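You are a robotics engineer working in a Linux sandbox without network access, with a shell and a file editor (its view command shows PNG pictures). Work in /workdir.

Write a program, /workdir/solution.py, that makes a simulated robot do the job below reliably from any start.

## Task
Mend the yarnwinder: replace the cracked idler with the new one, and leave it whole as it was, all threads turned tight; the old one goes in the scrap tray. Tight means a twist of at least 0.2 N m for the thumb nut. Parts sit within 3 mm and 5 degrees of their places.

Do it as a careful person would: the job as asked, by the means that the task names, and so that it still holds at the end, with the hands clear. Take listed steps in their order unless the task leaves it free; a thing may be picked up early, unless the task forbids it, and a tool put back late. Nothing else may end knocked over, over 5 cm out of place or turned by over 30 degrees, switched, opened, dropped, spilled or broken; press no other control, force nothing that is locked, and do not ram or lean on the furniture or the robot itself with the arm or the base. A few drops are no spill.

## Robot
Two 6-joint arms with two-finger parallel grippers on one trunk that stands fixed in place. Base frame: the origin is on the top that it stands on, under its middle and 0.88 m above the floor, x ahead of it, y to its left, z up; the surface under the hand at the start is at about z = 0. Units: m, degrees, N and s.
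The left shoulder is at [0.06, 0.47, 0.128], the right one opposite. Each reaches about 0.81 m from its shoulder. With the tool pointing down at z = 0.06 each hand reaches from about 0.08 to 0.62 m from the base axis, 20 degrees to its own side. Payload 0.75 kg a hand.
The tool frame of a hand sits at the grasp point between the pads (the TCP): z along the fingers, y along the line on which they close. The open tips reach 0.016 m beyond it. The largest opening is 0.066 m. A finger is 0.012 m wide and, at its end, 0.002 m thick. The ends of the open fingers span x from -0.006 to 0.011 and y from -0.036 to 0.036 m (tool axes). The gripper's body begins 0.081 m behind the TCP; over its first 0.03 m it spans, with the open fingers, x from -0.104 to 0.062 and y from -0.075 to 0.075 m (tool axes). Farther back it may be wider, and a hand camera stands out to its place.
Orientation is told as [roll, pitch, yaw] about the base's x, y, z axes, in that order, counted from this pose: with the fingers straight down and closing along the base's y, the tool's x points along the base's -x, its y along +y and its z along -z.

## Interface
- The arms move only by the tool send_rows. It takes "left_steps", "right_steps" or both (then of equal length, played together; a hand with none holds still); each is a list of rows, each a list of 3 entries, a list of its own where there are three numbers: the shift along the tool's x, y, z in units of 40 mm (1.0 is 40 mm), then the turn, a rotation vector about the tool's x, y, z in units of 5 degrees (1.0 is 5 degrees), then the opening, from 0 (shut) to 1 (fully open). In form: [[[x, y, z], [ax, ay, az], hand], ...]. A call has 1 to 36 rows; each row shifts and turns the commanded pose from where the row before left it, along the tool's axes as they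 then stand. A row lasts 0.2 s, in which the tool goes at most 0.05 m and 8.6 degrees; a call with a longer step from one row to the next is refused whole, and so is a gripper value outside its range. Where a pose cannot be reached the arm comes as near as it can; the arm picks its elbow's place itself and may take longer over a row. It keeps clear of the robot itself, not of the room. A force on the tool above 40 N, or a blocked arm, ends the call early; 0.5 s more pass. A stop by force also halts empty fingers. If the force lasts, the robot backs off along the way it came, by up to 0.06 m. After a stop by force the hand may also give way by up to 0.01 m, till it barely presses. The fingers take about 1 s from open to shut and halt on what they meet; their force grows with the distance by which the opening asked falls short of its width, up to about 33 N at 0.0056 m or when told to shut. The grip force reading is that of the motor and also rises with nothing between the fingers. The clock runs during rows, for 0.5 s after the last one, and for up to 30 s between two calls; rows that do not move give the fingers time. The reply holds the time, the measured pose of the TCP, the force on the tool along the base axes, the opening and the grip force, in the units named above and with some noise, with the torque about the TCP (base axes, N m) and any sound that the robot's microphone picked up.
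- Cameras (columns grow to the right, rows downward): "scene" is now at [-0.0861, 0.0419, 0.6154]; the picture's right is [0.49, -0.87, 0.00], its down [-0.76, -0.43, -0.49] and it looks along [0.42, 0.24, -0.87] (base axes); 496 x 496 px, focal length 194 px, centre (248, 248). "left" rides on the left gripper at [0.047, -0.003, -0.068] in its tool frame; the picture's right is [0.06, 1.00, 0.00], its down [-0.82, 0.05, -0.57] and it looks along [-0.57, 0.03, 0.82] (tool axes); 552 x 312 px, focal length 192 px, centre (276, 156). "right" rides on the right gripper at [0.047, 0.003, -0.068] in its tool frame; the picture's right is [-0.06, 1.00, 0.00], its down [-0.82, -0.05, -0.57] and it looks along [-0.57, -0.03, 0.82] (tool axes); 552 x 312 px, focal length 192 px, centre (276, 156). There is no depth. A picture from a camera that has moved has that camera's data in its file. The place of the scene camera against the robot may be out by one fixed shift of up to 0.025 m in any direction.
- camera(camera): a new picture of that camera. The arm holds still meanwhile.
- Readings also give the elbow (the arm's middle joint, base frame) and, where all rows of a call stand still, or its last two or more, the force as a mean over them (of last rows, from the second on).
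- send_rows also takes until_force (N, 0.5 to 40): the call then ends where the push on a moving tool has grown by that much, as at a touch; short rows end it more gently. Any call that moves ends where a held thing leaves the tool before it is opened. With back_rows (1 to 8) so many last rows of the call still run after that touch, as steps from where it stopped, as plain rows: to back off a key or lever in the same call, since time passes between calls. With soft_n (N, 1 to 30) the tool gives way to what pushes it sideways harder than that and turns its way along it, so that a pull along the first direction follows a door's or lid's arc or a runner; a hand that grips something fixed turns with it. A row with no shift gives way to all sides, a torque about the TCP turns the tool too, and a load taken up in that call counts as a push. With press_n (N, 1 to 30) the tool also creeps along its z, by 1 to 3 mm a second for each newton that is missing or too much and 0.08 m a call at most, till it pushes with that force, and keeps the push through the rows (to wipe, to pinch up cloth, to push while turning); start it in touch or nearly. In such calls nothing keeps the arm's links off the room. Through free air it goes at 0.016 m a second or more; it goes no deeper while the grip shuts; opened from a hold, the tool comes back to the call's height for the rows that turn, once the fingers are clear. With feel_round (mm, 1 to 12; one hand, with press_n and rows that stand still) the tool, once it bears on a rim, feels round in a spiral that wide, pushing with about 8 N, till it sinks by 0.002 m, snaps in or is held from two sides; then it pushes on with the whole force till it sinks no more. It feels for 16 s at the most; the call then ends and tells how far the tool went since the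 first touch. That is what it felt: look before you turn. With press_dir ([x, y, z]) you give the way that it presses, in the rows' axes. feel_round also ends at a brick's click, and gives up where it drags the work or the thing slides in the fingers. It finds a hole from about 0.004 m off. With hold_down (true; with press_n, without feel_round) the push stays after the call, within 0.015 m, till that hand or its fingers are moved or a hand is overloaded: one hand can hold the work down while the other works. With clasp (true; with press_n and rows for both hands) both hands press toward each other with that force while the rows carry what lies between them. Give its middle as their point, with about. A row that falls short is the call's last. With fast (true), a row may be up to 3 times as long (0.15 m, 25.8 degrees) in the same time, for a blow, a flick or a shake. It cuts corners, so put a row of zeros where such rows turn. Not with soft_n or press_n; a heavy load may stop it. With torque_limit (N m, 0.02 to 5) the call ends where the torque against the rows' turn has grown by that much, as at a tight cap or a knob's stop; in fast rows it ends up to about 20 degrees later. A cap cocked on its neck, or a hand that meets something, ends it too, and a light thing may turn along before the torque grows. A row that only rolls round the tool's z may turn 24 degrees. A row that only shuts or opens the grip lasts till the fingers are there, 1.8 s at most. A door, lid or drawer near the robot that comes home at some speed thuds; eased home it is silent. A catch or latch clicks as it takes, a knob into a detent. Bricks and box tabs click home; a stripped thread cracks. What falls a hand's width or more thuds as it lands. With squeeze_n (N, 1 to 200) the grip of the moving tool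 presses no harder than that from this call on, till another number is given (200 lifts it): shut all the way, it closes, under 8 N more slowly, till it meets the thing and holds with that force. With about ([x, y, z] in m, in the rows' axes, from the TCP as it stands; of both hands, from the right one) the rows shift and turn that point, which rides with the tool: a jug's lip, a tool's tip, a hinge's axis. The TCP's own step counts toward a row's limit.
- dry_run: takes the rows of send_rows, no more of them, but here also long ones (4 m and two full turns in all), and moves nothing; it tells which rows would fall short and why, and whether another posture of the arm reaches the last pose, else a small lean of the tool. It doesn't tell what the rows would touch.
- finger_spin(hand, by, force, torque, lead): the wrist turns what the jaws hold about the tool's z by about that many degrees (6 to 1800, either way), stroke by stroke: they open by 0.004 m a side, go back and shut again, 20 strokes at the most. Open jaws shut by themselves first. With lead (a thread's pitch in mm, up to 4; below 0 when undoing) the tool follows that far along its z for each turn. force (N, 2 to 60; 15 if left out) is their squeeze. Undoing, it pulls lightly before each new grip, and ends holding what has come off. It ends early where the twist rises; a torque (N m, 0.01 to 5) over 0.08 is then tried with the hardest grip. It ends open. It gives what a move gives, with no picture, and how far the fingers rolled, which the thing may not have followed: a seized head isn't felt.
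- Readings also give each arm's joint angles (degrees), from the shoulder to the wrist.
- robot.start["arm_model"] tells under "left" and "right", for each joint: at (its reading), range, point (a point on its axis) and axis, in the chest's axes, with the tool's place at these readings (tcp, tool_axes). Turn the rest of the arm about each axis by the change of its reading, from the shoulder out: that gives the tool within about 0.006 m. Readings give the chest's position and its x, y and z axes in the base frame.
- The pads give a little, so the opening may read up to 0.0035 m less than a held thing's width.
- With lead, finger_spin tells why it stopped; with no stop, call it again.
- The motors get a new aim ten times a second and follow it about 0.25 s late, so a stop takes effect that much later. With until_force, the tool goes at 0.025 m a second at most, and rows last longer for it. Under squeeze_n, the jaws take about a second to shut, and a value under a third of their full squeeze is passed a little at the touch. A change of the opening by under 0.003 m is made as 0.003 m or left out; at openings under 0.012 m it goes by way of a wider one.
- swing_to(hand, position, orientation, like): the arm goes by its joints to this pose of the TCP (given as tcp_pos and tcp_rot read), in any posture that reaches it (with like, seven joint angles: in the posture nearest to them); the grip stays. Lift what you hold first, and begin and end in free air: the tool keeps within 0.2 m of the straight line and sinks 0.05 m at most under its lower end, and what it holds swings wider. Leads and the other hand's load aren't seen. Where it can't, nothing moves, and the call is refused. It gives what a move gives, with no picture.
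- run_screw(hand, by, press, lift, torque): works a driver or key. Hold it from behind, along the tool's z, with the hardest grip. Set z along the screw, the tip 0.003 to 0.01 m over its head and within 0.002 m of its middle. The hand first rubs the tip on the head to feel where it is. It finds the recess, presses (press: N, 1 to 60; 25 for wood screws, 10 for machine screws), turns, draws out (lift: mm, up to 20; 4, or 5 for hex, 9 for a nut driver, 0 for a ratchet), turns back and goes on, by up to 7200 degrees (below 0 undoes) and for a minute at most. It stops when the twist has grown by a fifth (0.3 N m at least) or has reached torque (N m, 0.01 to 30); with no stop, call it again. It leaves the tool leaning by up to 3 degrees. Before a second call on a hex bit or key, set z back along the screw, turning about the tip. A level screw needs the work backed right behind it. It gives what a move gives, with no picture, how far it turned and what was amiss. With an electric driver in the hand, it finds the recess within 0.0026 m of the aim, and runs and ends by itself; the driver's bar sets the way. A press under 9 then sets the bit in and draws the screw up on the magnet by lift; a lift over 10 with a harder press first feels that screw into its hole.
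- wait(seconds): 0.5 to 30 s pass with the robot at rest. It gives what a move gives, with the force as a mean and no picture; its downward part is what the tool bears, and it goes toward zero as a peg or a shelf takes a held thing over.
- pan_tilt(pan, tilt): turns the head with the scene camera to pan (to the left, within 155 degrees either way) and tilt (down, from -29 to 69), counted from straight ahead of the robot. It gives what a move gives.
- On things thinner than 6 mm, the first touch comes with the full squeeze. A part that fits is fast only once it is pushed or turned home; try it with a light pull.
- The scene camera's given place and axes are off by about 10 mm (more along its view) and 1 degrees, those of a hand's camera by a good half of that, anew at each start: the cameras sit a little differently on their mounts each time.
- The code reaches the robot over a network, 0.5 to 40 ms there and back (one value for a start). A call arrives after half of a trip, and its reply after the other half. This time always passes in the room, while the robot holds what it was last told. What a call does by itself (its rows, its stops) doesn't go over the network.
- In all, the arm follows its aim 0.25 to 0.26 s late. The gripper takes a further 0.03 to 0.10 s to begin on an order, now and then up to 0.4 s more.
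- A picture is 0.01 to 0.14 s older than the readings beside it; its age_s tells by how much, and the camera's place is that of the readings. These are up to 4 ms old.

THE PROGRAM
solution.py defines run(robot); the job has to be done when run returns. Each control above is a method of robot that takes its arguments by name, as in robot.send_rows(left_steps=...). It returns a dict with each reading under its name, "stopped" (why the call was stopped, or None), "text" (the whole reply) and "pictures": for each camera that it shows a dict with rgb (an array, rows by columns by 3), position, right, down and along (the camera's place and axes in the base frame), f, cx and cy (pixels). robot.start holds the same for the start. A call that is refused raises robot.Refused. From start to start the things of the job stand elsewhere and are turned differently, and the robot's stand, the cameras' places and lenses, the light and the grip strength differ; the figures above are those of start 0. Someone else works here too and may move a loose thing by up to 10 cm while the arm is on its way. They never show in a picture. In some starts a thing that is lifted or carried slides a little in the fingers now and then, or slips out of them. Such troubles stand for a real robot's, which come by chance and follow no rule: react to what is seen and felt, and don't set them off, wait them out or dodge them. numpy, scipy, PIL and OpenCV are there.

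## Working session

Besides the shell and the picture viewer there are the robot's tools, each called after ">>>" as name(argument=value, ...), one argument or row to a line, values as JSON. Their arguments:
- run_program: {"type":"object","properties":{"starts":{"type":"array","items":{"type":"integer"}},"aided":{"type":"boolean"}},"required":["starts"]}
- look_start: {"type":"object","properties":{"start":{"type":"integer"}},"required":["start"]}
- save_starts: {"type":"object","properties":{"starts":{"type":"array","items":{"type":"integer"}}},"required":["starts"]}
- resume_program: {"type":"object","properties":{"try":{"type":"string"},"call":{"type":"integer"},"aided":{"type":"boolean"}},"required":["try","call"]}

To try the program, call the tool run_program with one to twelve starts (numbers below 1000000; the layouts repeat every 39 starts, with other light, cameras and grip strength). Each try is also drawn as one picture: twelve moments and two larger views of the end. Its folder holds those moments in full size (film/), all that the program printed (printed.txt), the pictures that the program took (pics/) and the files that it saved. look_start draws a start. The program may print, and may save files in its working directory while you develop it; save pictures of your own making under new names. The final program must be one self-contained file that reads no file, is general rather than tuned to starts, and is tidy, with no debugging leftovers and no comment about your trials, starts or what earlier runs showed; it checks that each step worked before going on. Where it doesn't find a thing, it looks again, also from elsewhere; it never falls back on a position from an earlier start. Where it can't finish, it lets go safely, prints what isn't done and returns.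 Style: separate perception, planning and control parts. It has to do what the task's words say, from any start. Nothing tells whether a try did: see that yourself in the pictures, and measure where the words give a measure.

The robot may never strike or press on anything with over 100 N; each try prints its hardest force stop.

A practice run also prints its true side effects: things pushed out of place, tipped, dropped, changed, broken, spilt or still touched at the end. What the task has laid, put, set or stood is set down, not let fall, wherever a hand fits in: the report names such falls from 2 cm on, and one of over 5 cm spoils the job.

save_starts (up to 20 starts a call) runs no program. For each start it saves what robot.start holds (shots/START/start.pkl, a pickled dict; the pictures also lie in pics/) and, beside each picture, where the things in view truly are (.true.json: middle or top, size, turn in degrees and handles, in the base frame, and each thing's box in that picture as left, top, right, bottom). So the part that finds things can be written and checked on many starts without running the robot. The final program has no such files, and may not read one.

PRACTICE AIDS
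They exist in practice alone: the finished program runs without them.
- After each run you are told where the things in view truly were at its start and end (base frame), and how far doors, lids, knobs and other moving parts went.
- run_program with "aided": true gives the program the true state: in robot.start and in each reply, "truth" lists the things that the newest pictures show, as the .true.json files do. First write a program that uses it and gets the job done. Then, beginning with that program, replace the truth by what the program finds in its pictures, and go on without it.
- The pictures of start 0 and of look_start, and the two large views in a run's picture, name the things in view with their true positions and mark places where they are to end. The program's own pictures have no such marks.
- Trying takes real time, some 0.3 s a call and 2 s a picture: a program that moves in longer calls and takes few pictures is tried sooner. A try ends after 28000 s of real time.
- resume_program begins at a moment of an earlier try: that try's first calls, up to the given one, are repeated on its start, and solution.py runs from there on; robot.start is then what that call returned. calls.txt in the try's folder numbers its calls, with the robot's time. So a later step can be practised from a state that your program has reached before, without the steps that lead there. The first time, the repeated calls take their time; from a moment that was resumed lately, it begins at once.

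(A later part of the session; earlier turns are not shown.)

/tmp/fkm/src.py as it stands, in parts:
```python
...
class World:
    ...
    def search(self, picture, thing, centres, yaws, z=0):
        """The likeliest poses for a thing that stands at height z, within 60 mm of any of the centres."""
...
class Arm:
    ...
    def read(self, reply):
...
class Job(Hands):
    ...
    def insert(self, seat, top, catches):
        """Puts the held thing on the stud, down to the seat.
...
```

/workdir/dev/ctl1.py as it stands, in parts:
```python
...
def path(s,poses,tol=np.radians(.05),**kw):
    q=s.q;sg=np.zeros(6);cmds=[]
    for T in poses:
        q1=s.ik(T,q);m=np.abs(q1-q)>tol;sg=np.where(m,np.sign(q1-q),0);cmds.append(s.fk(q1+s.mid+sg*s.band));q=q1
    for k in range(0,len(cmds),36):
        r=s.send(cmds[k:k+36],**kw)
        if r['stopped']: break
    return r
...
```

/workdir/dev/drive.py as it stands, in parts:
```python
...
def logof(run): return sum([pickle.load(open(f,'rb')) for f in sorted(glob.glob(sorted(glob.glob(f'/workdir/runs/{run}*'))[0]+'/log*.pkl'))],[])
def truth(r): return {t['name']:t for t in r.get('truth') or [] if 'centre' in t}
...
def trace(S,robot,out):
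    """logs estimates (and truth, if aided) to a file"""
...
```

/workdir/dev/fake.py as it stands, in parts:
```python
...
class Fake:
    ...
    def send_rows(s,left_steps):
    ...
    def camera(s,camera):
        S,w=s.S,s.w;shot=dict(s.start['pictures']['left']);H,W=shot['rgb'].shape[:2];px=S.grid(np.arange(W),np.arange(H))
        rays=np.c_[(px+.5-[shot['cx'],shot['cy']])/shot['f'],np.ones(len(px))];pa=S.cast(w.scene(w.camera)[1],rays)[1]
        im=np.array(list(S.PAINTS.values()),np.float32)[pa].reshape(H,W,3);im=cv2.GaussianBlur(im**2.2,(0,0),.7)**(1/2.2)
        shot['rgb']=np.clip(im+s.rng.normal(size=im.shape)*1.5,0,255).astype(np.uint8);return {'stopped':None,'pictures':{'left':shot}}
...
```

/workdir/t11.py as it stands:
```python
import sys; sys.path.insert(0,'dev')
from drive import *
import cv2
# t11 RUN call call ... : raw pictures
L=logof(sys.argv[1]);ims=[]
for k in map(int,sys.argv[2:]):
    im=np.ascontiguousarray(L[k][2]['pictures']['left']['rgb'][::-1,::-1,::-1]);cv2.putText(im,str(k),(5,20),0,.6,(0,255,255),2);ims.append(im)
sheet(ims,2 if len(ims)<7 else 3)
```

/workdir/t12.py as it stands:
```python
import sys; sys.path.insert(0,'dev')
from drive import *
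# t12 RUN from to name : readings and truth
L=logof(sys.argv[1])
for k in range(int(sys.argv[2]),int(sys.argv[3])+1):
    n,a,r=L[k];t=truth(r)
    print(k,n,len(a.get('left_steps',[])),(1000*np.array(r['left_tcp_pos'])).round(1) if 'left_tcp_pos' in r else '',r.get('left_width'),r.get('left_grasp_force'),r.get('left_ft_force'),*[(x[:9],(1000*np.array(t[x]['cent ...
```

View /workdir/runs/050_start70/film.png

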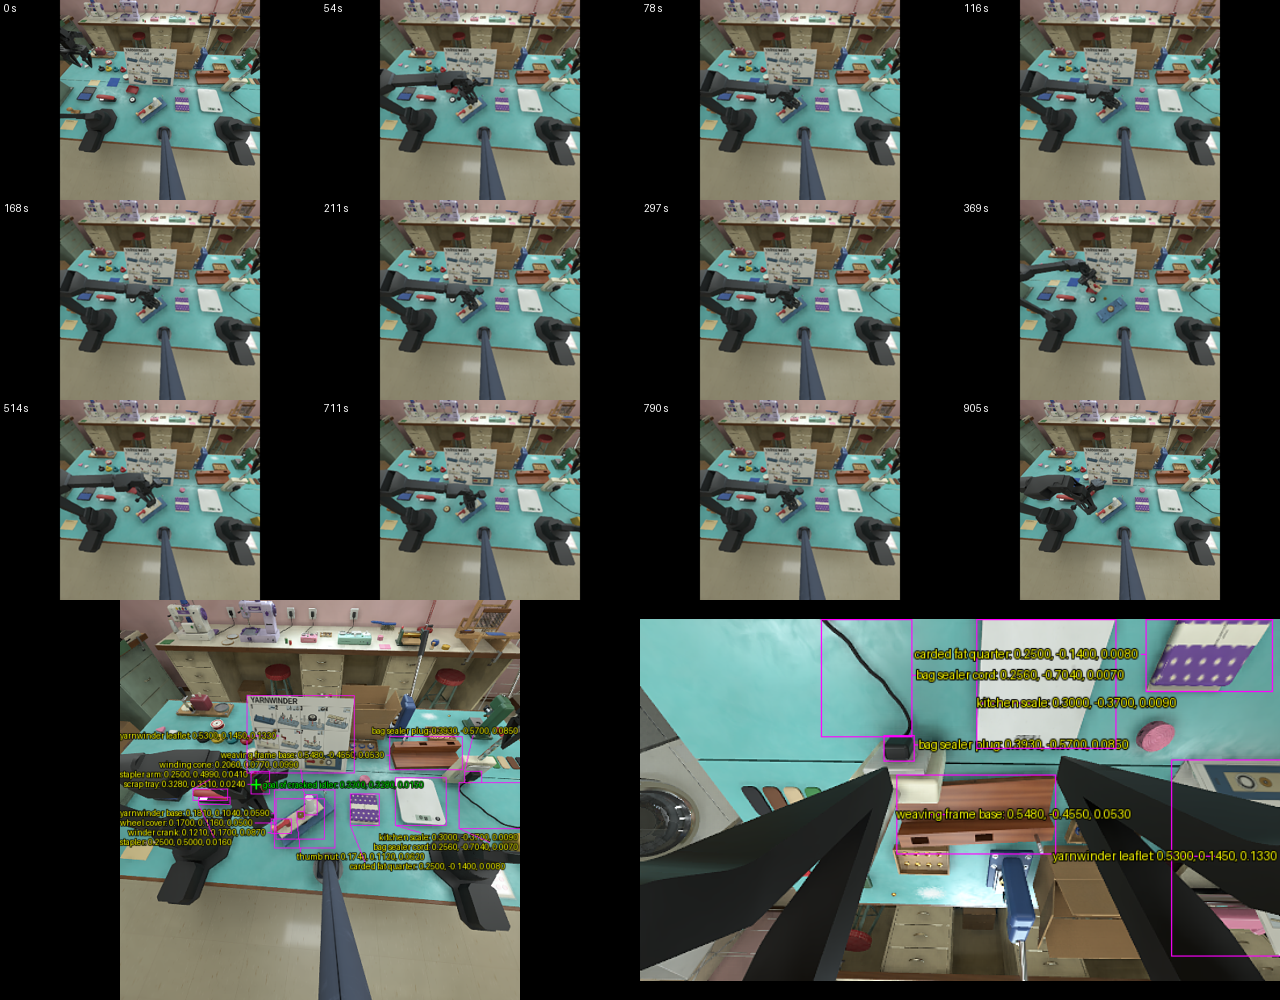

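```bash
cd /workdir && python3 t11.py 050_start70 518 520; python3 - <<'EOF'
import sys,glob,re; sys.path.insert(0,'dev')
from drive import *
L=logof('050_start70')
for k in (521,522,523,524): print(k,np.round([s[0]+s[1]+[s[2]] for s in L[k][1]['left_steps']],3).tolist(),L[k][2]['left_tcp_rot'],L[k][2]['left_torque'])
print(L[524][2]['text'][:900])
print([t for t in L[523][2]['truth'] if 'tray' in t['name'] or 'cracked' in t['name']])
for d in sorted(glob.glob('runs/050*')+glob.glob('runs/049*')):
    T=open(d+'/trace.txt').read()
    m=re.search(r'\[(\d+)\] STEP scrap_old',T)
    if not m: continue
    L=logof(d[5:]);k0=int(m.group(1))
    for k in range(k0,len(L)):
        n,a,r=L[k]
        if n=='send_rows' and a['left_steps'][-1][2]==0.9:
            t=truth(L[k-1][2]);u=truth(r)
            try:
                y=np.radians(t['scrap tray']['yaw']);dd=1000*(np.array(t['cracked idler']['centre'])-t['scrap tray']['centre']);R=np.array([[np.cos(y),np.sin(y)],[-np.sin(y),np.cos(y)]])
                print(d[5:],k,'idler in tray',(R@dd[:2]).round(1),dd[2].round(),'w',L[k-1][2]['left_width'],'F',[L[j][2].get('left_ft_force',[0,0,0])[2] for j in (k-3,k-2,k-1,k)],'tray moved on opening',(1000*(np.array(u['scrap tray']['centre'])-t['scrap tray']['centre'])).round(),'dz hand',round(1000*(r['left_tcp_pos'][2]-L[k-1][2]['left_tcp_pos'][2]),1),'w',r['left_width'],r['left_grasp_force'])
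            except KeyError: print(d,'no truth')
            break
EOF
```

```text
521 [[-0.002, 0.022, 0.15, 0.022, 0.016, -0.043, 0.0], [-0.008, 0.001, 0.124, 0.007, -0.003, -0.005, 0.0], [-0.008, 0.002, 0.124, 0.007, -0.003, -0.005, 0.0], [-0.008, 0.002, 0.124, 0.007, -0.003, -0.005, 0.0], [-0.008, 0.002, 0.124, 0.007, -0.003, -0.005, 0.0], [-0.008, 0.002, 0.124, 0.007, -0.003, -0.005, 0.0]] [-0.2, 3.2, -8.1] [0.23, 0.4, -0.07]
522 [[0.007, -0.001, 0.05, -0.051, 0.033, -0.018, 0.0], [-0.003, 0.002, 0.048, 0.019, -0.015, 0.006, 0.0], [-0.003, 0.002, 0.048, 0.019, -0.015, 0.006, 0.0], [-0.003, 0.002, 0.048, 0.018, -0.015, 0.006, 0.0]] [-0.7, 2.4, -7.9] [0.68, 0.09, 0.08]
523 [[-0.127, -0.074, -0.318, 0.089, -0.324, -0.034, 0.0]] [-0.7, 2.3, -7.8] [-0.04, -0.17, 0.07]
524 [[0.0, 0.0, 0.0, 0.0, 0.0, 0.0, 0.9], [0.0, 0.0, 0.0, 0.0, 0.0, 0.0, 0.9], [0.0, 0.0, 0.0, 0.0, 0.0, 0.0, 0.9], [0.0, 0.0, 0.0, 0.0, 0.0, 0.0, 0.9]] [-2.7, -3.5, -8.2] [0.01, -0.06, -0.03]
clock: 895.8
left_tcp_pos: [0.358, 0.3047, 0.1074]
left_tcp_rot: [-2.7, -3.5, -8.2]
left_ft_force: [5.0, -3.3, -5.0]
left_mean force: [-6.23, 4.51, 17.84]
left_torque: [0.01, -0.06, -0.03]
left_width: 0.0591
left_grasp_force: 0.2
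left_joint angles: [28.2, -1.3, 0.0, 115.5, 1.5, 61.7, 19.2]
left_elbow: [0.107, 0.4448, 0.429]
right_tcp_pos: [0.3009, -0.4703, 0.3258]
right_tcp_rot: [0.0, 0.6, -0.2]
right_ft_force: [1.7, -0.8, 0.5]
right_mean force: [-0.05, 0.02, 0.09]
right_torque: [0.0, -0.03, 0.01]
right_width: 0.066
right_grasp_force: 0.0
right_joint angles: [-0.1, -19.1, 0.0, 90.7, 0.0, 109.0, 0.1]
right_elbow: [0.018, -0.47, 0.431]
left joints allow a turn about the tool's z of: [190.0, -150.0]
chest position: [-0.0001, 0.0, 0.1278]
chest axes: [[1.0, 0.0, 0.0], [0.0, 1.0, 0.0], [0.0, 0.0, 1.0]]
head pan, tilt: [4.0, 60.6]
heard: thud
stops so far: 1, the hardest at 205 N
stopped in ro
[{'name': 'cracked idler', 'centre': [0.362, 0.302, 0.012], 'size': [0.054, 0.054, 0.016], 'yaw': -23.0, 'tilt': 1, 'foot_top_z': [0.004, 0.021]}, {'name': 'scrap tray', 'top': [0.362, 0.302, 0.004], 'size': [0.092, 0.067], 'yaw': -99.0}, {'name': 'scrap tray', 'centre': [0.362, 0.302, 0.014], 'size': [0.1, 0.075, 0.028], 'yaw': -99.0, 'tilt': 0, 'foot_top_z': [0.0, 0.028]}]
049_start390 482 idler in tray [0. 0.] -2.0 w 0.0486 F [6.2, 14.7, -0.3, -1.1] tray moved on opening [0. 0. 0.] dz hand -0.1 w 0.0597 0.0
049_start391 468 idler in tray [-1. -1.] -2.0 w 0.0487 F [6.1, 16.4, -0.4, -1.4] tray moved on opening [0. 0. 0.] dz hand 0.1 w 0.0595 0.0
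049_start392 501 idler in tray [ 1.2 -0.7] -2.0 w 0.0485 F [7.1, 15.1, -2.7, -0.4] tray moved on opening [0. 0. 0.] dz hand 0.1 w 0.0592 0.0
049_start393 484 idler in tray [-0.1  1. ] -2.0 w 0.0488 F [6.2, 18.0, -4.9, -2.2] tray moved on opening [0. 0. 0.] dz hand 0.4 w 0.0597 0.1
049_start416 467 idler in tray [0. 0.] -2.0 w 0.0486 F [6.7, 13.8, -1.9, -2.3] tray moved on opening [0. 0. 0.] dz hand 0.0 w 0.0597 0.0
049_start417 482 idler in tray [0.3 2. ] -2.0 w 0.0486 F [6.6, 14.6, -1.5, -1.3] tray moved on opening [0. 0. 0.] dz hand -0.1 w 0.0595 0.1
049_start418 498 idler in tray [0. 0.] -2.0 w 0.0486 F [6.7, 14.4, -1.0, -2.2] tray moved on opening [0. 0. 0.] dz hand 0.2 w 0.0596 0.1
049_start419 543 idler in tray [0.1 1. ] -2.0 w 0.0472 F [6.2, 21.5, -1.5, -1.3] tray moved on opening [0. 0. 0.] dz hand -0.1 w 0.059 0.0
049_start420 587 idler in tray [-2.1  3.9] -2.0 w 0.0486 F [5.6, 18.0, -0.1, -1.9] tray moved on opening [0. 0. 0.] dz hand 0.2 w 0.0595 0.0
049_start424 426 idler in tray [0.3 1.4] -2.0 w 0.0471 F [5.9, 19.4, -3.3, 1.2] tray moved on opening [0. 0. 0.] dz hand 0.1 w 0.059 0.1
049_start425 461 idler in tray [-2.3 -1.6] -2.0 w 0.0484 F [5.0, 17.6, 1.1, -0.3] tray moved on opening [0. 0. 0.] dz hand 0.0 w 0.0594 0.0
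050_start111 487 idler in tray [0.1 1. ] -2.0 w 0.047 F [6.4, 21.5, 1.4, -0.4] tray moved on opening [0. 0. 0.] dz hand 0.3 w 0.0589 0.0
050_start160 605 idler in tray [ 0.1 -1. ] -2.0 w 0.0486 F [6.0, 16.9, -2.8, 1.0] tray moved on opening [0. 0. 0.] dz hand 0.0 w 0.0598 0.1
050_start207 500 idler in tray [-1.2 -0.7] -2.0 w 0.0471 F [5.6, 22.4, -0.7, -0.5] tray moved on opening [0. 0. 0.] dz hand 0.0 w 0.0591 0.0
050_start208 511 idler in tray [0. 0.] -2.0 w 0.0486 F [6.2, 16.0, -1.6, -3.0] tray moved on opening [0. 0. 0.] dz hand 0.4 w 0.0595 0.0
050_start374 489 idler in tray [-1.   0.2] -2.0 w 0.047 F [4.9, 19.2, -0.3, -2.1] tray moved on opening [0. 0. 0.] dz hand 0.2 w 0.059 0.0
050_start391 520 idler in tray [ 1. -2.] -1.0 w 0.0487 F [6.3, 12.5, -0.3, -1.2] tray moved on opening [ 0. -1.  0.] dz hand 0.1 w 0.0595 0.1
050_start392 533 idler in tray [1.7 1.5] -2.0 w 0.0477 F [4.5, 18.2, 2.8, -1.2] tray moved on opening [0. 0. 0.] dz hand 0.2 w 0.0596 0.1
050_start418 499 idler in tray [-0.2  1. ] -2.0 w 0.0486 F [6.3, 15.8, -0.6, -1.3] tray moved on opening [0. 0. 0.] dz hand 0.1 w 0.0596 0.1
050_start422 480 idler in tray [ 0.7 -1.9] -2.0 w 0.0486 F [6.5, 11.6, -2.3, -1.3] tray moved on opening [0. 0. 0.] dz hand 0.0 w 0.0596 0.1
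050_start424 470 idler in tray [-1.1  1.7] -2.0 w 0.0471 F [6.8, 21.1, -1.6, -1.7] tray moved on opening [0. 0. 0.] dz hand 0.1 w 0.059 0.1
050_start64 556 idler in tray [1.8 1.4] -2.0 w 0.0473 F [6.5, 19.8, 1.1, -5.1] tray moved on opening [-6.  0.  0.] dz hand 0.4 w 0.0593 0.2
050_start70 524 idler in tray [0. 0.] -2.0 w 0.0469 F [5.5, 21.8, 1.3, -5.0] tray moved on opening [-34.  28.  11.] dz hand 83.5 w 0.0591 0.2
```

View /workdir/v/a.png

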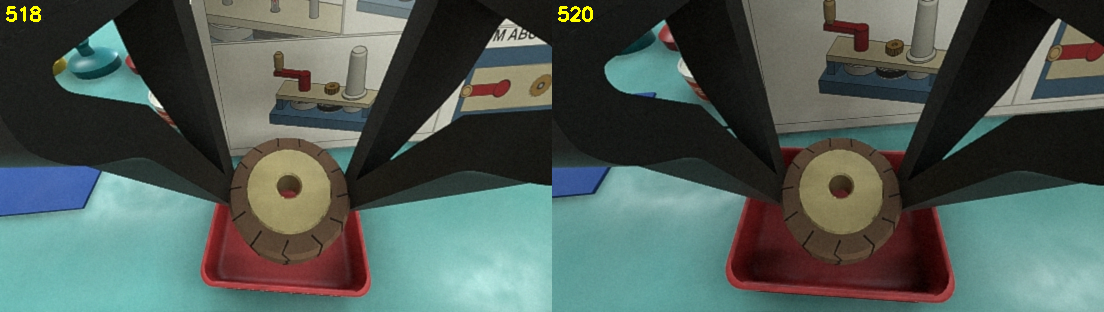

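```bash
cd /workdir && python3 t12.py 050_start64 551 558 "cracked idler" "scrap tray"; sed -n '/STEP scrap_old/,/STEP set_crank/p' runs/050_start64/trace.txt | cut -c1-200 | tail -12; sed -n 520,528p runs/050_start70/calls.txt | cut -c1-160
cat > solution.py <<'EOF'
import numpy as np, cv2
def show(tag, r):
    t={x['name']:x for x in r.get('truth') or [] if 'centre' in x}
    print(tag, r.get('left_tcp_pos'), r.get('left_width'), r.get('left_grasp_force'), r.get('left_ft_force'), r.get('stopped'),
          *[(t[n]['centre'], t[n]['yaw'], t[n]['tilt']) for n in ('cracked idler','scrap tray') if n in t])
def run(robot):
    show('start', robot.start)
    robot.camera(camera='left')
    for o in (0.68, 0.74, 0.79, 0.84, 0.9):
        r=robot.send_rows(left_steps=[[[0,0,0],[0,0,0],o]]*4); show(o, r)
        robot.camera(camera='left')
        if r['stopped']: break
EOF
```

```text
551 send_rows 4 [343.  355.8  55.4] 0.0471 31.3 [2.4, -0.8, 6.1] ('cracked i', [342.0, 353.0, 47.0], -86.0) ('scrap tra', [343.0, 354.0, 14.0], 169.0)
552 camera 0  None None None ('cracked i', [342.0, 353.0, 47.0], -86.0) ('scrap tra', [343.0, 354.0, 14.0], 169.0)
553 send_rows 7 [342.9 355.   24. ] 0.0471 31.4 [2.7, -0.7, 6.5] ('cracked i', [342.0, 352.0, 16.0], -86.0) ('scrap tra', [343.0, 354.0, 14.0], 169.0)
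554 send_rows 5 [343.8 354.7  20.3] 0.0473 31.3 [-0.6, 0.8, 19.8] ('cracked i', [343.0, 352.0, 12.0], -86.0) ('scrap tra', [345.0, 353.0, 14.0], 169.0)
555 send_rows 1 [343.9 354.6  20.2] 0.0473 31.6 [3.1, -1.4, 1.1] ('cracked i', [343.0, 352.0, 12.0], -86.0) ('scrap tra', [345.0, 353.0, 14.0], 169.0)
556 send_rows 4 [343.5 354.2  20.6] 0.0593 0.2 [-2.3, 0.7, -5.1] ('cracked i', [339.0, 352.0, 12.0], -86.0) ('scrap tra', [339.0, 353.0, 14.0], 169.0)
557 send_rows 4 [344.7 353.3  47.4] 0.0593 0.0 [-1.7, 0.6, -9.7] ('cracked i', [340.0, 352.0, 12.0], -86.0) ('scrap tra', [340.0, 353.0, 14.0], 169.0)
558 camera 0  None None None ('cracked i', [340.0, 352.0, 12.0], -86.0) ('scrap tra', [340.0, 353.0, 14.0], 169.0)
[546]   push miss [-0.7 -0.5  2.1] held z 8.9
[547]   load old idler old183/233 [ -1.8  -0.  -16.1  -0.2   0.8] w 47.1
[547]   route to [ 351.7  352.    90.1 -101.2    0.8] z 31 31 31 59 90 rows 22 3
[550]   load old idler old183/233 [ -1.8   0.1 -16.2  -0.2   0.9] w 47.1
[550]   look tray OK tra81/93 han135/150 ag [0.62] d [-0.4  0.1 -0.5  0.6] tcp [ 0.5  2.9 94.3 89.4  1.1]
[550]   route to [ 352.5  351.9   56.2 -100.7    0.9] z 85 rows 4
[552]   load old idler old186/232 [ -1.8   0.  -16.2  -0.2   0.9] w 47.1
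[552]   look tray OK tra70/72 han135/150 ag [0.49] d [-0.1  0.1 -0.1 -0. ] tcp [ 1.3  2.1 57.2 90.   0.9]
[554]   push miss [-0.6  0.  -4.9] held z 5.9
[557]   push miss [-0.8  1.2 -1.9] held z 
[558]   look tray OK old147/185 tra107/108 han140/152 ag [0.56] d [ 3.4  1.2 -0.2 -0. ] tcp [-4.3  2.9 49.5 90.4  1.1]
[558] STEP set_crank clock None real 4181 yarbas[153,120,59]y-94t0 newidl[153,131,35]y-171t0 whecov[154,136,50]y-94t0 thunut[154,131,62]y117t0 wincra[159,209,87]y-93t1 wincon[150,85,99]y-92t0 craidl[3
520 889.4 s camera
521 891.5 s send_rows
522 892.8 s send_rows
523 893.5 s send_rows
524 895.8 s send_rows
525 897.1 s send_rows
526 898.0 s send_rows
527 902.6 s send_rows
528 902.6 s camera
```

>>> resume_program(
  try="050_start70",
  call=523,
  aided=true,
)

```text
start 70: the program ran to its end; ended at 900 s after 11 calls; force stops 0; side effects: none; picture: runs/051_start70/film.png
truly, at the start (base frame, m): yarnwinder base middle [0.182, 0.103, 0.059], turned -47.0 degrees; new idler middle [0.26, 0.282, 0.008], turned -124.0 degrees; wheel cover middle [0.171, 0.115, 0.051], turned -47.0 degrees; thumb nut middle [0.174, 0.111, 0.062], turned -47.0 degrees; winder crank middle [0.121, 0.168, 0.087], turned -47.0 degrees; winding cone middle [0.206, 0.077, 0.099], turned -47.0 degrees; scrap tray top [0.359, 0.303, 0.004], turned -99.0 degrees; stapler arm middle [0.25, 0.499, 0.041], turned to -0.0 degrees (shut 0.0, open 9.0); bag sealer plug middle [0.393, -0.57, 0.085], turned -90.0 degrees; stapler middle [0.25, 0.5, 0.016], turned -90.0 degrees; kitchen scale middle [0.3, -0.37, 0.009], turned -90.0 degrees; mount board card middle [0.45, 0.52, 0.002], turned -90.0 degrees; scrap tray middle [0.359, 0.303, 0.014], turned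 -99.0 degrees; paste pot middle [0.51, 0.4, 0.015], turned -90.0 degrees; ink pad middle [0.3, 0.71, 0.008], turned -90.0 degrees; repair ticket middle [0.43, 0.71, 0.001], turned -90.0 degrees
truly, at the end (base frame, m): yarnwinder base middle [0.181, 0.104, 0.059], turned -47.0 degrees; wheel cover middle [0.17, 0.116, 0.05], turned -47.0 degrees; thumb nut middle [0.174, 0.112, 0.062], turned -177.0 degrees; winder crank middle [0.121, 0.17, 0.087], turned -47.0 degrees; winding cone middle [0.206, 0.077, 0.099], turned -48.0 degrees; cracked idler middle [0.362, 0.302, 0.012], turned -23.0 degrees; scrap tray top [0.362, 0.302, 0.004], turned -99.0 degrees; scrap tray middle [0.362, 0.302, 0.014], turned -99.0 degrees; paste pot middle [0.51, 0.4, 0.015], turned -90.0 degrees; stapler middle [0.25, 0.5, 0.016], turned -90.0 degrees; yarnwinder leaflet middle [0.53, 0.145, 0.133], turned -90.0 degrees; stapler arm middle [0.25, 0.499, 0.041], turned to -0.0 degrees (shut 0.0, open 9.0); mount board card middle [0.45, 0.52, 0.002], turned -90.0 degrees; bag sealer plug middle [0.393, -0.57, 0.085], turned -90.0 degrees; kitchen scale middle [0.3, -0.37, 0.009], turned -90.0 degrees; bag sealer cord middle [0.256, -0.704, 0.007]
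truly, parts that move: stapler arm turns from 0 (shut) to 9 (open) degrees: -0 at the start, -0 to -0 on the way, -0 at the end
start [0.3646, 0.3019, 0.024] 0.0469 31.4 [0.6, 0.5, 0.7] None ([0.362, 0.302, 0.014], -99.0, 0)
0.68 [0.3647, 0.3019, 0.0241] 0.0483 17.6 [-0.8, 0.7, -0.6] None ([0.362, 0.302, 0.012], -23.0, 1) ([0.362, 0.302, 0.014], -99.0, 0)
0.74 [0.3648, 0.3021, 0.0241] 0.0499 7.9 [-0.3, 0.6, -0.1] None ([0.362, 0.302, 0.012], -23.0, 0) ([0.362, 0.302, 0.014], -99.0, 0)
0.79 [0.3649, 0.3021, 0.0241] 0.0527 0.0 [-0.3, 0.8, 0.5] None ([0.362, 0.302, 0.012], -23.0, 0) ([0.362, 0.302, 0.014], -99.0, 0)
0.84 [0.365, 0.3021, 0.0241] 0.0557 0.1 [0.6, 0.1, 0.0] None ([0.362, 0.302, 0.012], -23.0, 0) ([0.362, 0.302, 0.014], -99.0, 0)
0.9 [0.365, 0.3021, 0.0241] 0.0598 0.1 [1.5, 1.0, 0.0] None ([0.362, 0.302, 0.012], -23.0, 0) ([0.362, 0.302, 0.014], -99.0, 0)
```

```bash
cd /workdir && cat > solution.py <<'EOF'
import numpy as np, cv2
def show(tag, r):
    t={x['name']:x for x in r.get('truth') or [] if 'centre' in x}
    print(tag, r.get('left_tcp_pos'), r.get('left_width'), r.get('left_grasp_force'), r.get('left_ft_force'), r.get('stopped'),
          *[(t[n]['centre'], t[n]['yaw'], t[n]['tilt']) for n in ('cracked idler','scrap tray') if n in t])
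def run(robot):
    r=robot.send_rows(left_steps=[[[0,0,0],[0,0,0],0.9]]*4); show(0.9, r)
    show('pic',robot.camera(camera='left'))
EOF
```

```text
(no output)
```

>>> resume_program(
  try="050_start70",
  call=523,
  aided=true,
)

```text
start 70: the program ran to its end; ended at 896 s after 2 calls; force stops 1, the hardest at 205 N; side effects: none; picture: runs/052_start70/film.png
truly, at the start (base frame, m): yarnwinder base middle [0.182, 0.103, 0.059], turned -47.0 degrees; new idler middle [0.26, 0.282, 0.008], turned -124.0 degrees; wheel cover middle [0.171, 0.115, 0.051], turned -47.0 degrees; thumb nut middle [0.174, 0.111, 0.062], turned -47.0 degrees; winder crank middle [0.121, 0.168, 0.087], turned -47.0 degrees; winding cone middle [0.206, 0.077, 0.099], turned -47.0 degrees; scrap tray top [0.359, 0.303, 0.004], turned -99.0 degrees; stapler arm middle [0.25, 0.499, 0.041], turned to -0.0 degrees (shut 0.0, open 9.0); bag sealer plug middle [0.393, -0.57, 0.085], turned -90.0 degrees; stapler middle [0.25, 0.5, 0.016], turned -90.0 degrees; kitchen scale middle [0.3, -0.37, 0.009], turned -90.0 degrees; mount board card middle [0.45, 0.52, 0.002], turned -90.0 degrees; scrap tray middle [0.359, 0.303, 0.014], turned -99.0 degrees; paste pot middle [0.51, 0.4, 0.015], turned -90.0 degrees; ink pad middle [0.3, 0.71, 0.008], turned -90.0 degrees; repair ticket middle [0.43, 0.71, 0.001], turned -90.0 degrees
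truly, at the end (base frame, m): yarnwinder base middle [0.181, 0.104, 0.059], turned -47.0 degrees; wheel cover middle [0.17, 0.116, 0.05], turned -47.0 degrees; thumb nut middle [0.174, 0.112, 0.062], turned -177.0 degrees; winder crank middle [0.121, 0.17, 0.087], turned -47.0 degrees; winding cone middle [0.206, 0.077, 0.099], turned -48.0 degrees; cracked idler middle [0.359, 0.296, 0.008], turned -73.0 degrees; scrap tray top [0.33, 0.328, 0.015], turned 44.0 degrees; scrap tray middle [0.328, 0.331, 0.024], turned 44.0 degrees; paste pot middle [0.51, 0.4, 0.015], turned -90.0 degrees; yarnwinder leaflet middle [0.53, 0.145, 0.133], turned -90.0 degrees; stapler middle [0.25, 0.5, 0.016], turned -90.0 degrees; stapler arm middle [0.25, 0.499, 0.041], turned to -0.0 degrees (shut 0.0, open 9.0); mount board card middle [0.45, 0.52, 0.002], turned -90.0 degrees; bag sealer plug middle [0.393, -0.57, 0.085], turned -90.0 degrees; kitchen scale middle [0.3, -0.37, 0.009], turned -90.0 degrees; pattern weight middle [0.62, 0.55, 0.023], turned 90.0 degrees
truly, parts that move: stapler arm turns from 0 (shut) to 9 (open) degrees: -0 at the start, -0 to -0 on the way, -0 at the end
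0.9 [0.3582, 0.3049, 0.1071] 0.0591 0.0 [3.6, -2.4, -6.1] stopped in row 4 (left hand): the force on the tool passed its limit at 205 N (the readings are from after the stop); the commanded pose is now the measured one ([0.359, 0.296, 0.008], -73.0, 0) ([0.328, 0.33, 0.025], 44.0, 16)
pic None None None None None ([0.359, 0.296, 0.008], -73.0, 0) ([0.328, 0.331, 0.024], 43.0, 16)
```

```bash
cd /workdir && cat > dev/probe_head.py <<'EOF'
def show(tag, r):
    t={x['name']:x for x in r.get('truth') or [] if 'centre' in x}
    print(tag, r.get('left_tcp_pos'), r.get('left_width'), r.get('left_grasp_force'), r.get('left_ft_force'), r.get('stopped'),
          *[(t[n]['centre'], t[n]['yaw'], t[n]['tilt']) for n in ('cracked idler','scrap tray') if n in t])
def rows(robot, os, dz=0):
    r=robot.send_rows(left_steps=[[[0,0,-dz/40/len(os)],[0,0,0],o] for o in os]); show((os,dz), r); return r
EOF
cat dev/probe_head.py > solution.py; cat >> solution.py <<'EOF'
def run(robot):
    robot.camera(camera='left')
    rows(robot,[0.84]*4)
    for o in (0.9,0.95,1.0): rows(robot,[o]*4)
    rows(robot,[0]*6); rows(robot,[0.68,0.68,0.74,0.74,0.8,0.8,0.86,0.86,0.86])
    rows(robot,[0]*6); rows(robot,[0.9]*4)
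    rows(robot,[0]*6); rows(robot,[0.9]*4)
EOF
```

```text
(no output)
```

>>> resume_program(
  try="050_start70",
  call=523,
  aided=true,
)

```text
start 70: the program ran to its end; ended at 910 s after 11 calls; force stops 0; side effects: none; picture: runs/053_start70/film.png
truly, at the start (base frame, m): yarnwinder base middle [0.182, 0.103, 0.059], turned -47.0 degrees; new idler middle [0.26, 0.282, 0.008], turned -124.0 degrees; wheel cover middle [0.171, 0.115, 0.051], turned -47.0 degrees; thumb nut middle [0.174, 0.111, 0.062], turned -47.0 degrees; winder crank middle [0.121, 0.168, 0.087], turned -47.0 degrees; winding cone middle [0.206, 0.077, 0.099], turned -47.0 degrees; scrap tray top [0.359, 0.303, 0.004], turned -99.0 degrees; stapler arm middle [0.25, 0.499, 0.041], turned to -0.0 degrees (shut 0.0, open 9.0); bag sealer plug middle [0.393, -0.57, 0.085], turned -90.0 degrees; stapler middle [0.25, 0.5, 0.016], turned -90.0 degrees; kitchen scale middle [0.3, -0.37, 0.009], turned -90.0 degrees; mount board card middle [0.45, 0.52, 0.002], turned -90.0 degrees; scrap tray middle [0.359, 0.303, 0.014], turned -99.0 degrees; paste pot middle [0.51, 0.4, 0.015], turned -90.0 degrees; ink pad middle [0.3, 0.71, 0.008], turned -90.0 degrees; repair ticket middle [0.43, 0.71, 0.001], turned -90.0 degrees
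truly, at the end (base frame, m): yarnwinder base middle [0.181, 0.104, 0.059], turned -47.0 degrees; wheel cover middle [0.17, 0.116, 0.05], turned -47.0 degrees; thumb nut middle [0.174, 0.112, 0.062], turned -177.0 degrees; winder crank middle [0.121, 0.17, 0.087], turned -47.0 degrees; winding cone middle [0.206, 0.077, 0.099], turned -48.0 degrees; cracked idler middle [0.357, 0.302, 0.012], turned -40.0 degrees; scrap tray top [0.357, 0.3, 0.004], turned -100.0 degrees; scrap tray middle [0.357, 0.3, 0.014], turned -100.0 degrees; paste pot middle [0.51, 0.4, 0.015], turned -90.0 degrees; stapler middle [0.25, 0.5, 0.016], turned -90.0 degrees; yarnwinder leaflet middle [0.53, 0.145, 0.133], turned -90.0 degrees; stapler arm middle [0.25, 0.499, 0.041], turned to -0.0 degrees (shut 0.0, open 9.0); mount board card middle [0.45, 0.52, 0.002], turned -90.0 degrees; bag sealer plug middle [0.393, -0.57, 0.085], turned -90.0 degrees; kitchen scale middle [0.3, -0.37, 0.009], turned -90.0 degrees; bag sealer cord middle [0.256, -0.704, 0.007]
truly, parts that move: stapler arm turns from 0 (shut) to 9 (open) degrees: -0 at the start, -0 to -0 on the way, -0 at the end
([0.84, 0.84, 0.84, 0.84], 0) [0.3648, 0.302, 0.024] 0.055 0.1 [0.0, 0.6, 0.6] None ([0.356, 0.302, 0.012], -41.0, 0) ([0.357, 0.299, 0.014], -100.0, 0)
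([0.9, 0.9, 0.9, 0.9], 0) [0.3648, 0.302, 0.0241] 0.0591 0.0 [0.3, 1.2, 0.1] None ([0.356, 0.302, 0.012], -41.0, 0) ([0.357, 0.299, 0.014], -100.0, 0)
([0.95, 0.95, 0.95, 0.95], 0) [0.3649, 0.302, 0.0241] 0.063 0.0 [0.4, 0.0, 0.5] None ([0.356, 0.302, 0.012], -41.0, 0) ([0.357, 0.299, 0.014], -100.0, 0)
([1.0, 1.0, 1.0, 1.0], 0) [0.365, 0.302, 0.0241] 0.066 0.1 [0.7, 1.1, 0.8] None ([0.356, 0.302, 0.012], -41.0, 0) ([0.357, 0.299, 0.014], -100.0, 0)
([0, 0, 0, 0, 0, 0], 0) [0.3651, 0.3021, 0.024] 0.0483 31.2 [1.6, 1.0, 0.1] None ([0.356, 0.302, 0.012], -40.0, 0) ([0.357, 0.3, 0.014], -100.0, 0)
([0.68, 0.68, 0.74, 0.74, 0.8, 0.8, 0.86, 0.86, 0.86], 0) [0.3651, 0.3023, 0.024] 0.0566 0.1 [3.5, -1.2, 1.0] None ([0.356, 0.302, 0.012], -40.0, 0) ([0.357, 0.3, 0.014], -100.0, 0)
([0, 0, 0, 0, 0, 0], 0) [0.3651, 0.3023, 0.024] 0.0485 31.1 [0.5, -0.6, 0.4] None ([0.357, 0.302, 0.012], -40.0, 0) ([0.357, 0.3, 0.014], -100.0, 0)
([0.9, 0.9, 0.9, 0.9], 0) [0.365, 0.3023, 0.024] 0.0596 0.1 [3.8, -1.1, -0.1] None ([0.357, 0.302, 0.012], -40.0, 0) ([0.357, 0.3, 0.014], -100.0, 0)
([0, 0, 0, 0, 0, 0], 0) [0.3651, 0.302, 0.024] 0.0488 32.0 [-0.4, -0.1, 0.2] None ([0.357, 0.302, 0.012], -40.0, 0) ([0.357, 0.3, 0.014], -100.0, 0)
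([0.9, 0.9, 0.9, 0.9], 0) [0.3651, 0.302, 0.024] 0.0598 0.1 [1.2, -0.6, -0.3] None ([0.357, 0.302, 0.012], -40.0, 0) ([0.357, 0.3, 0.014], -100.0, 0)
```

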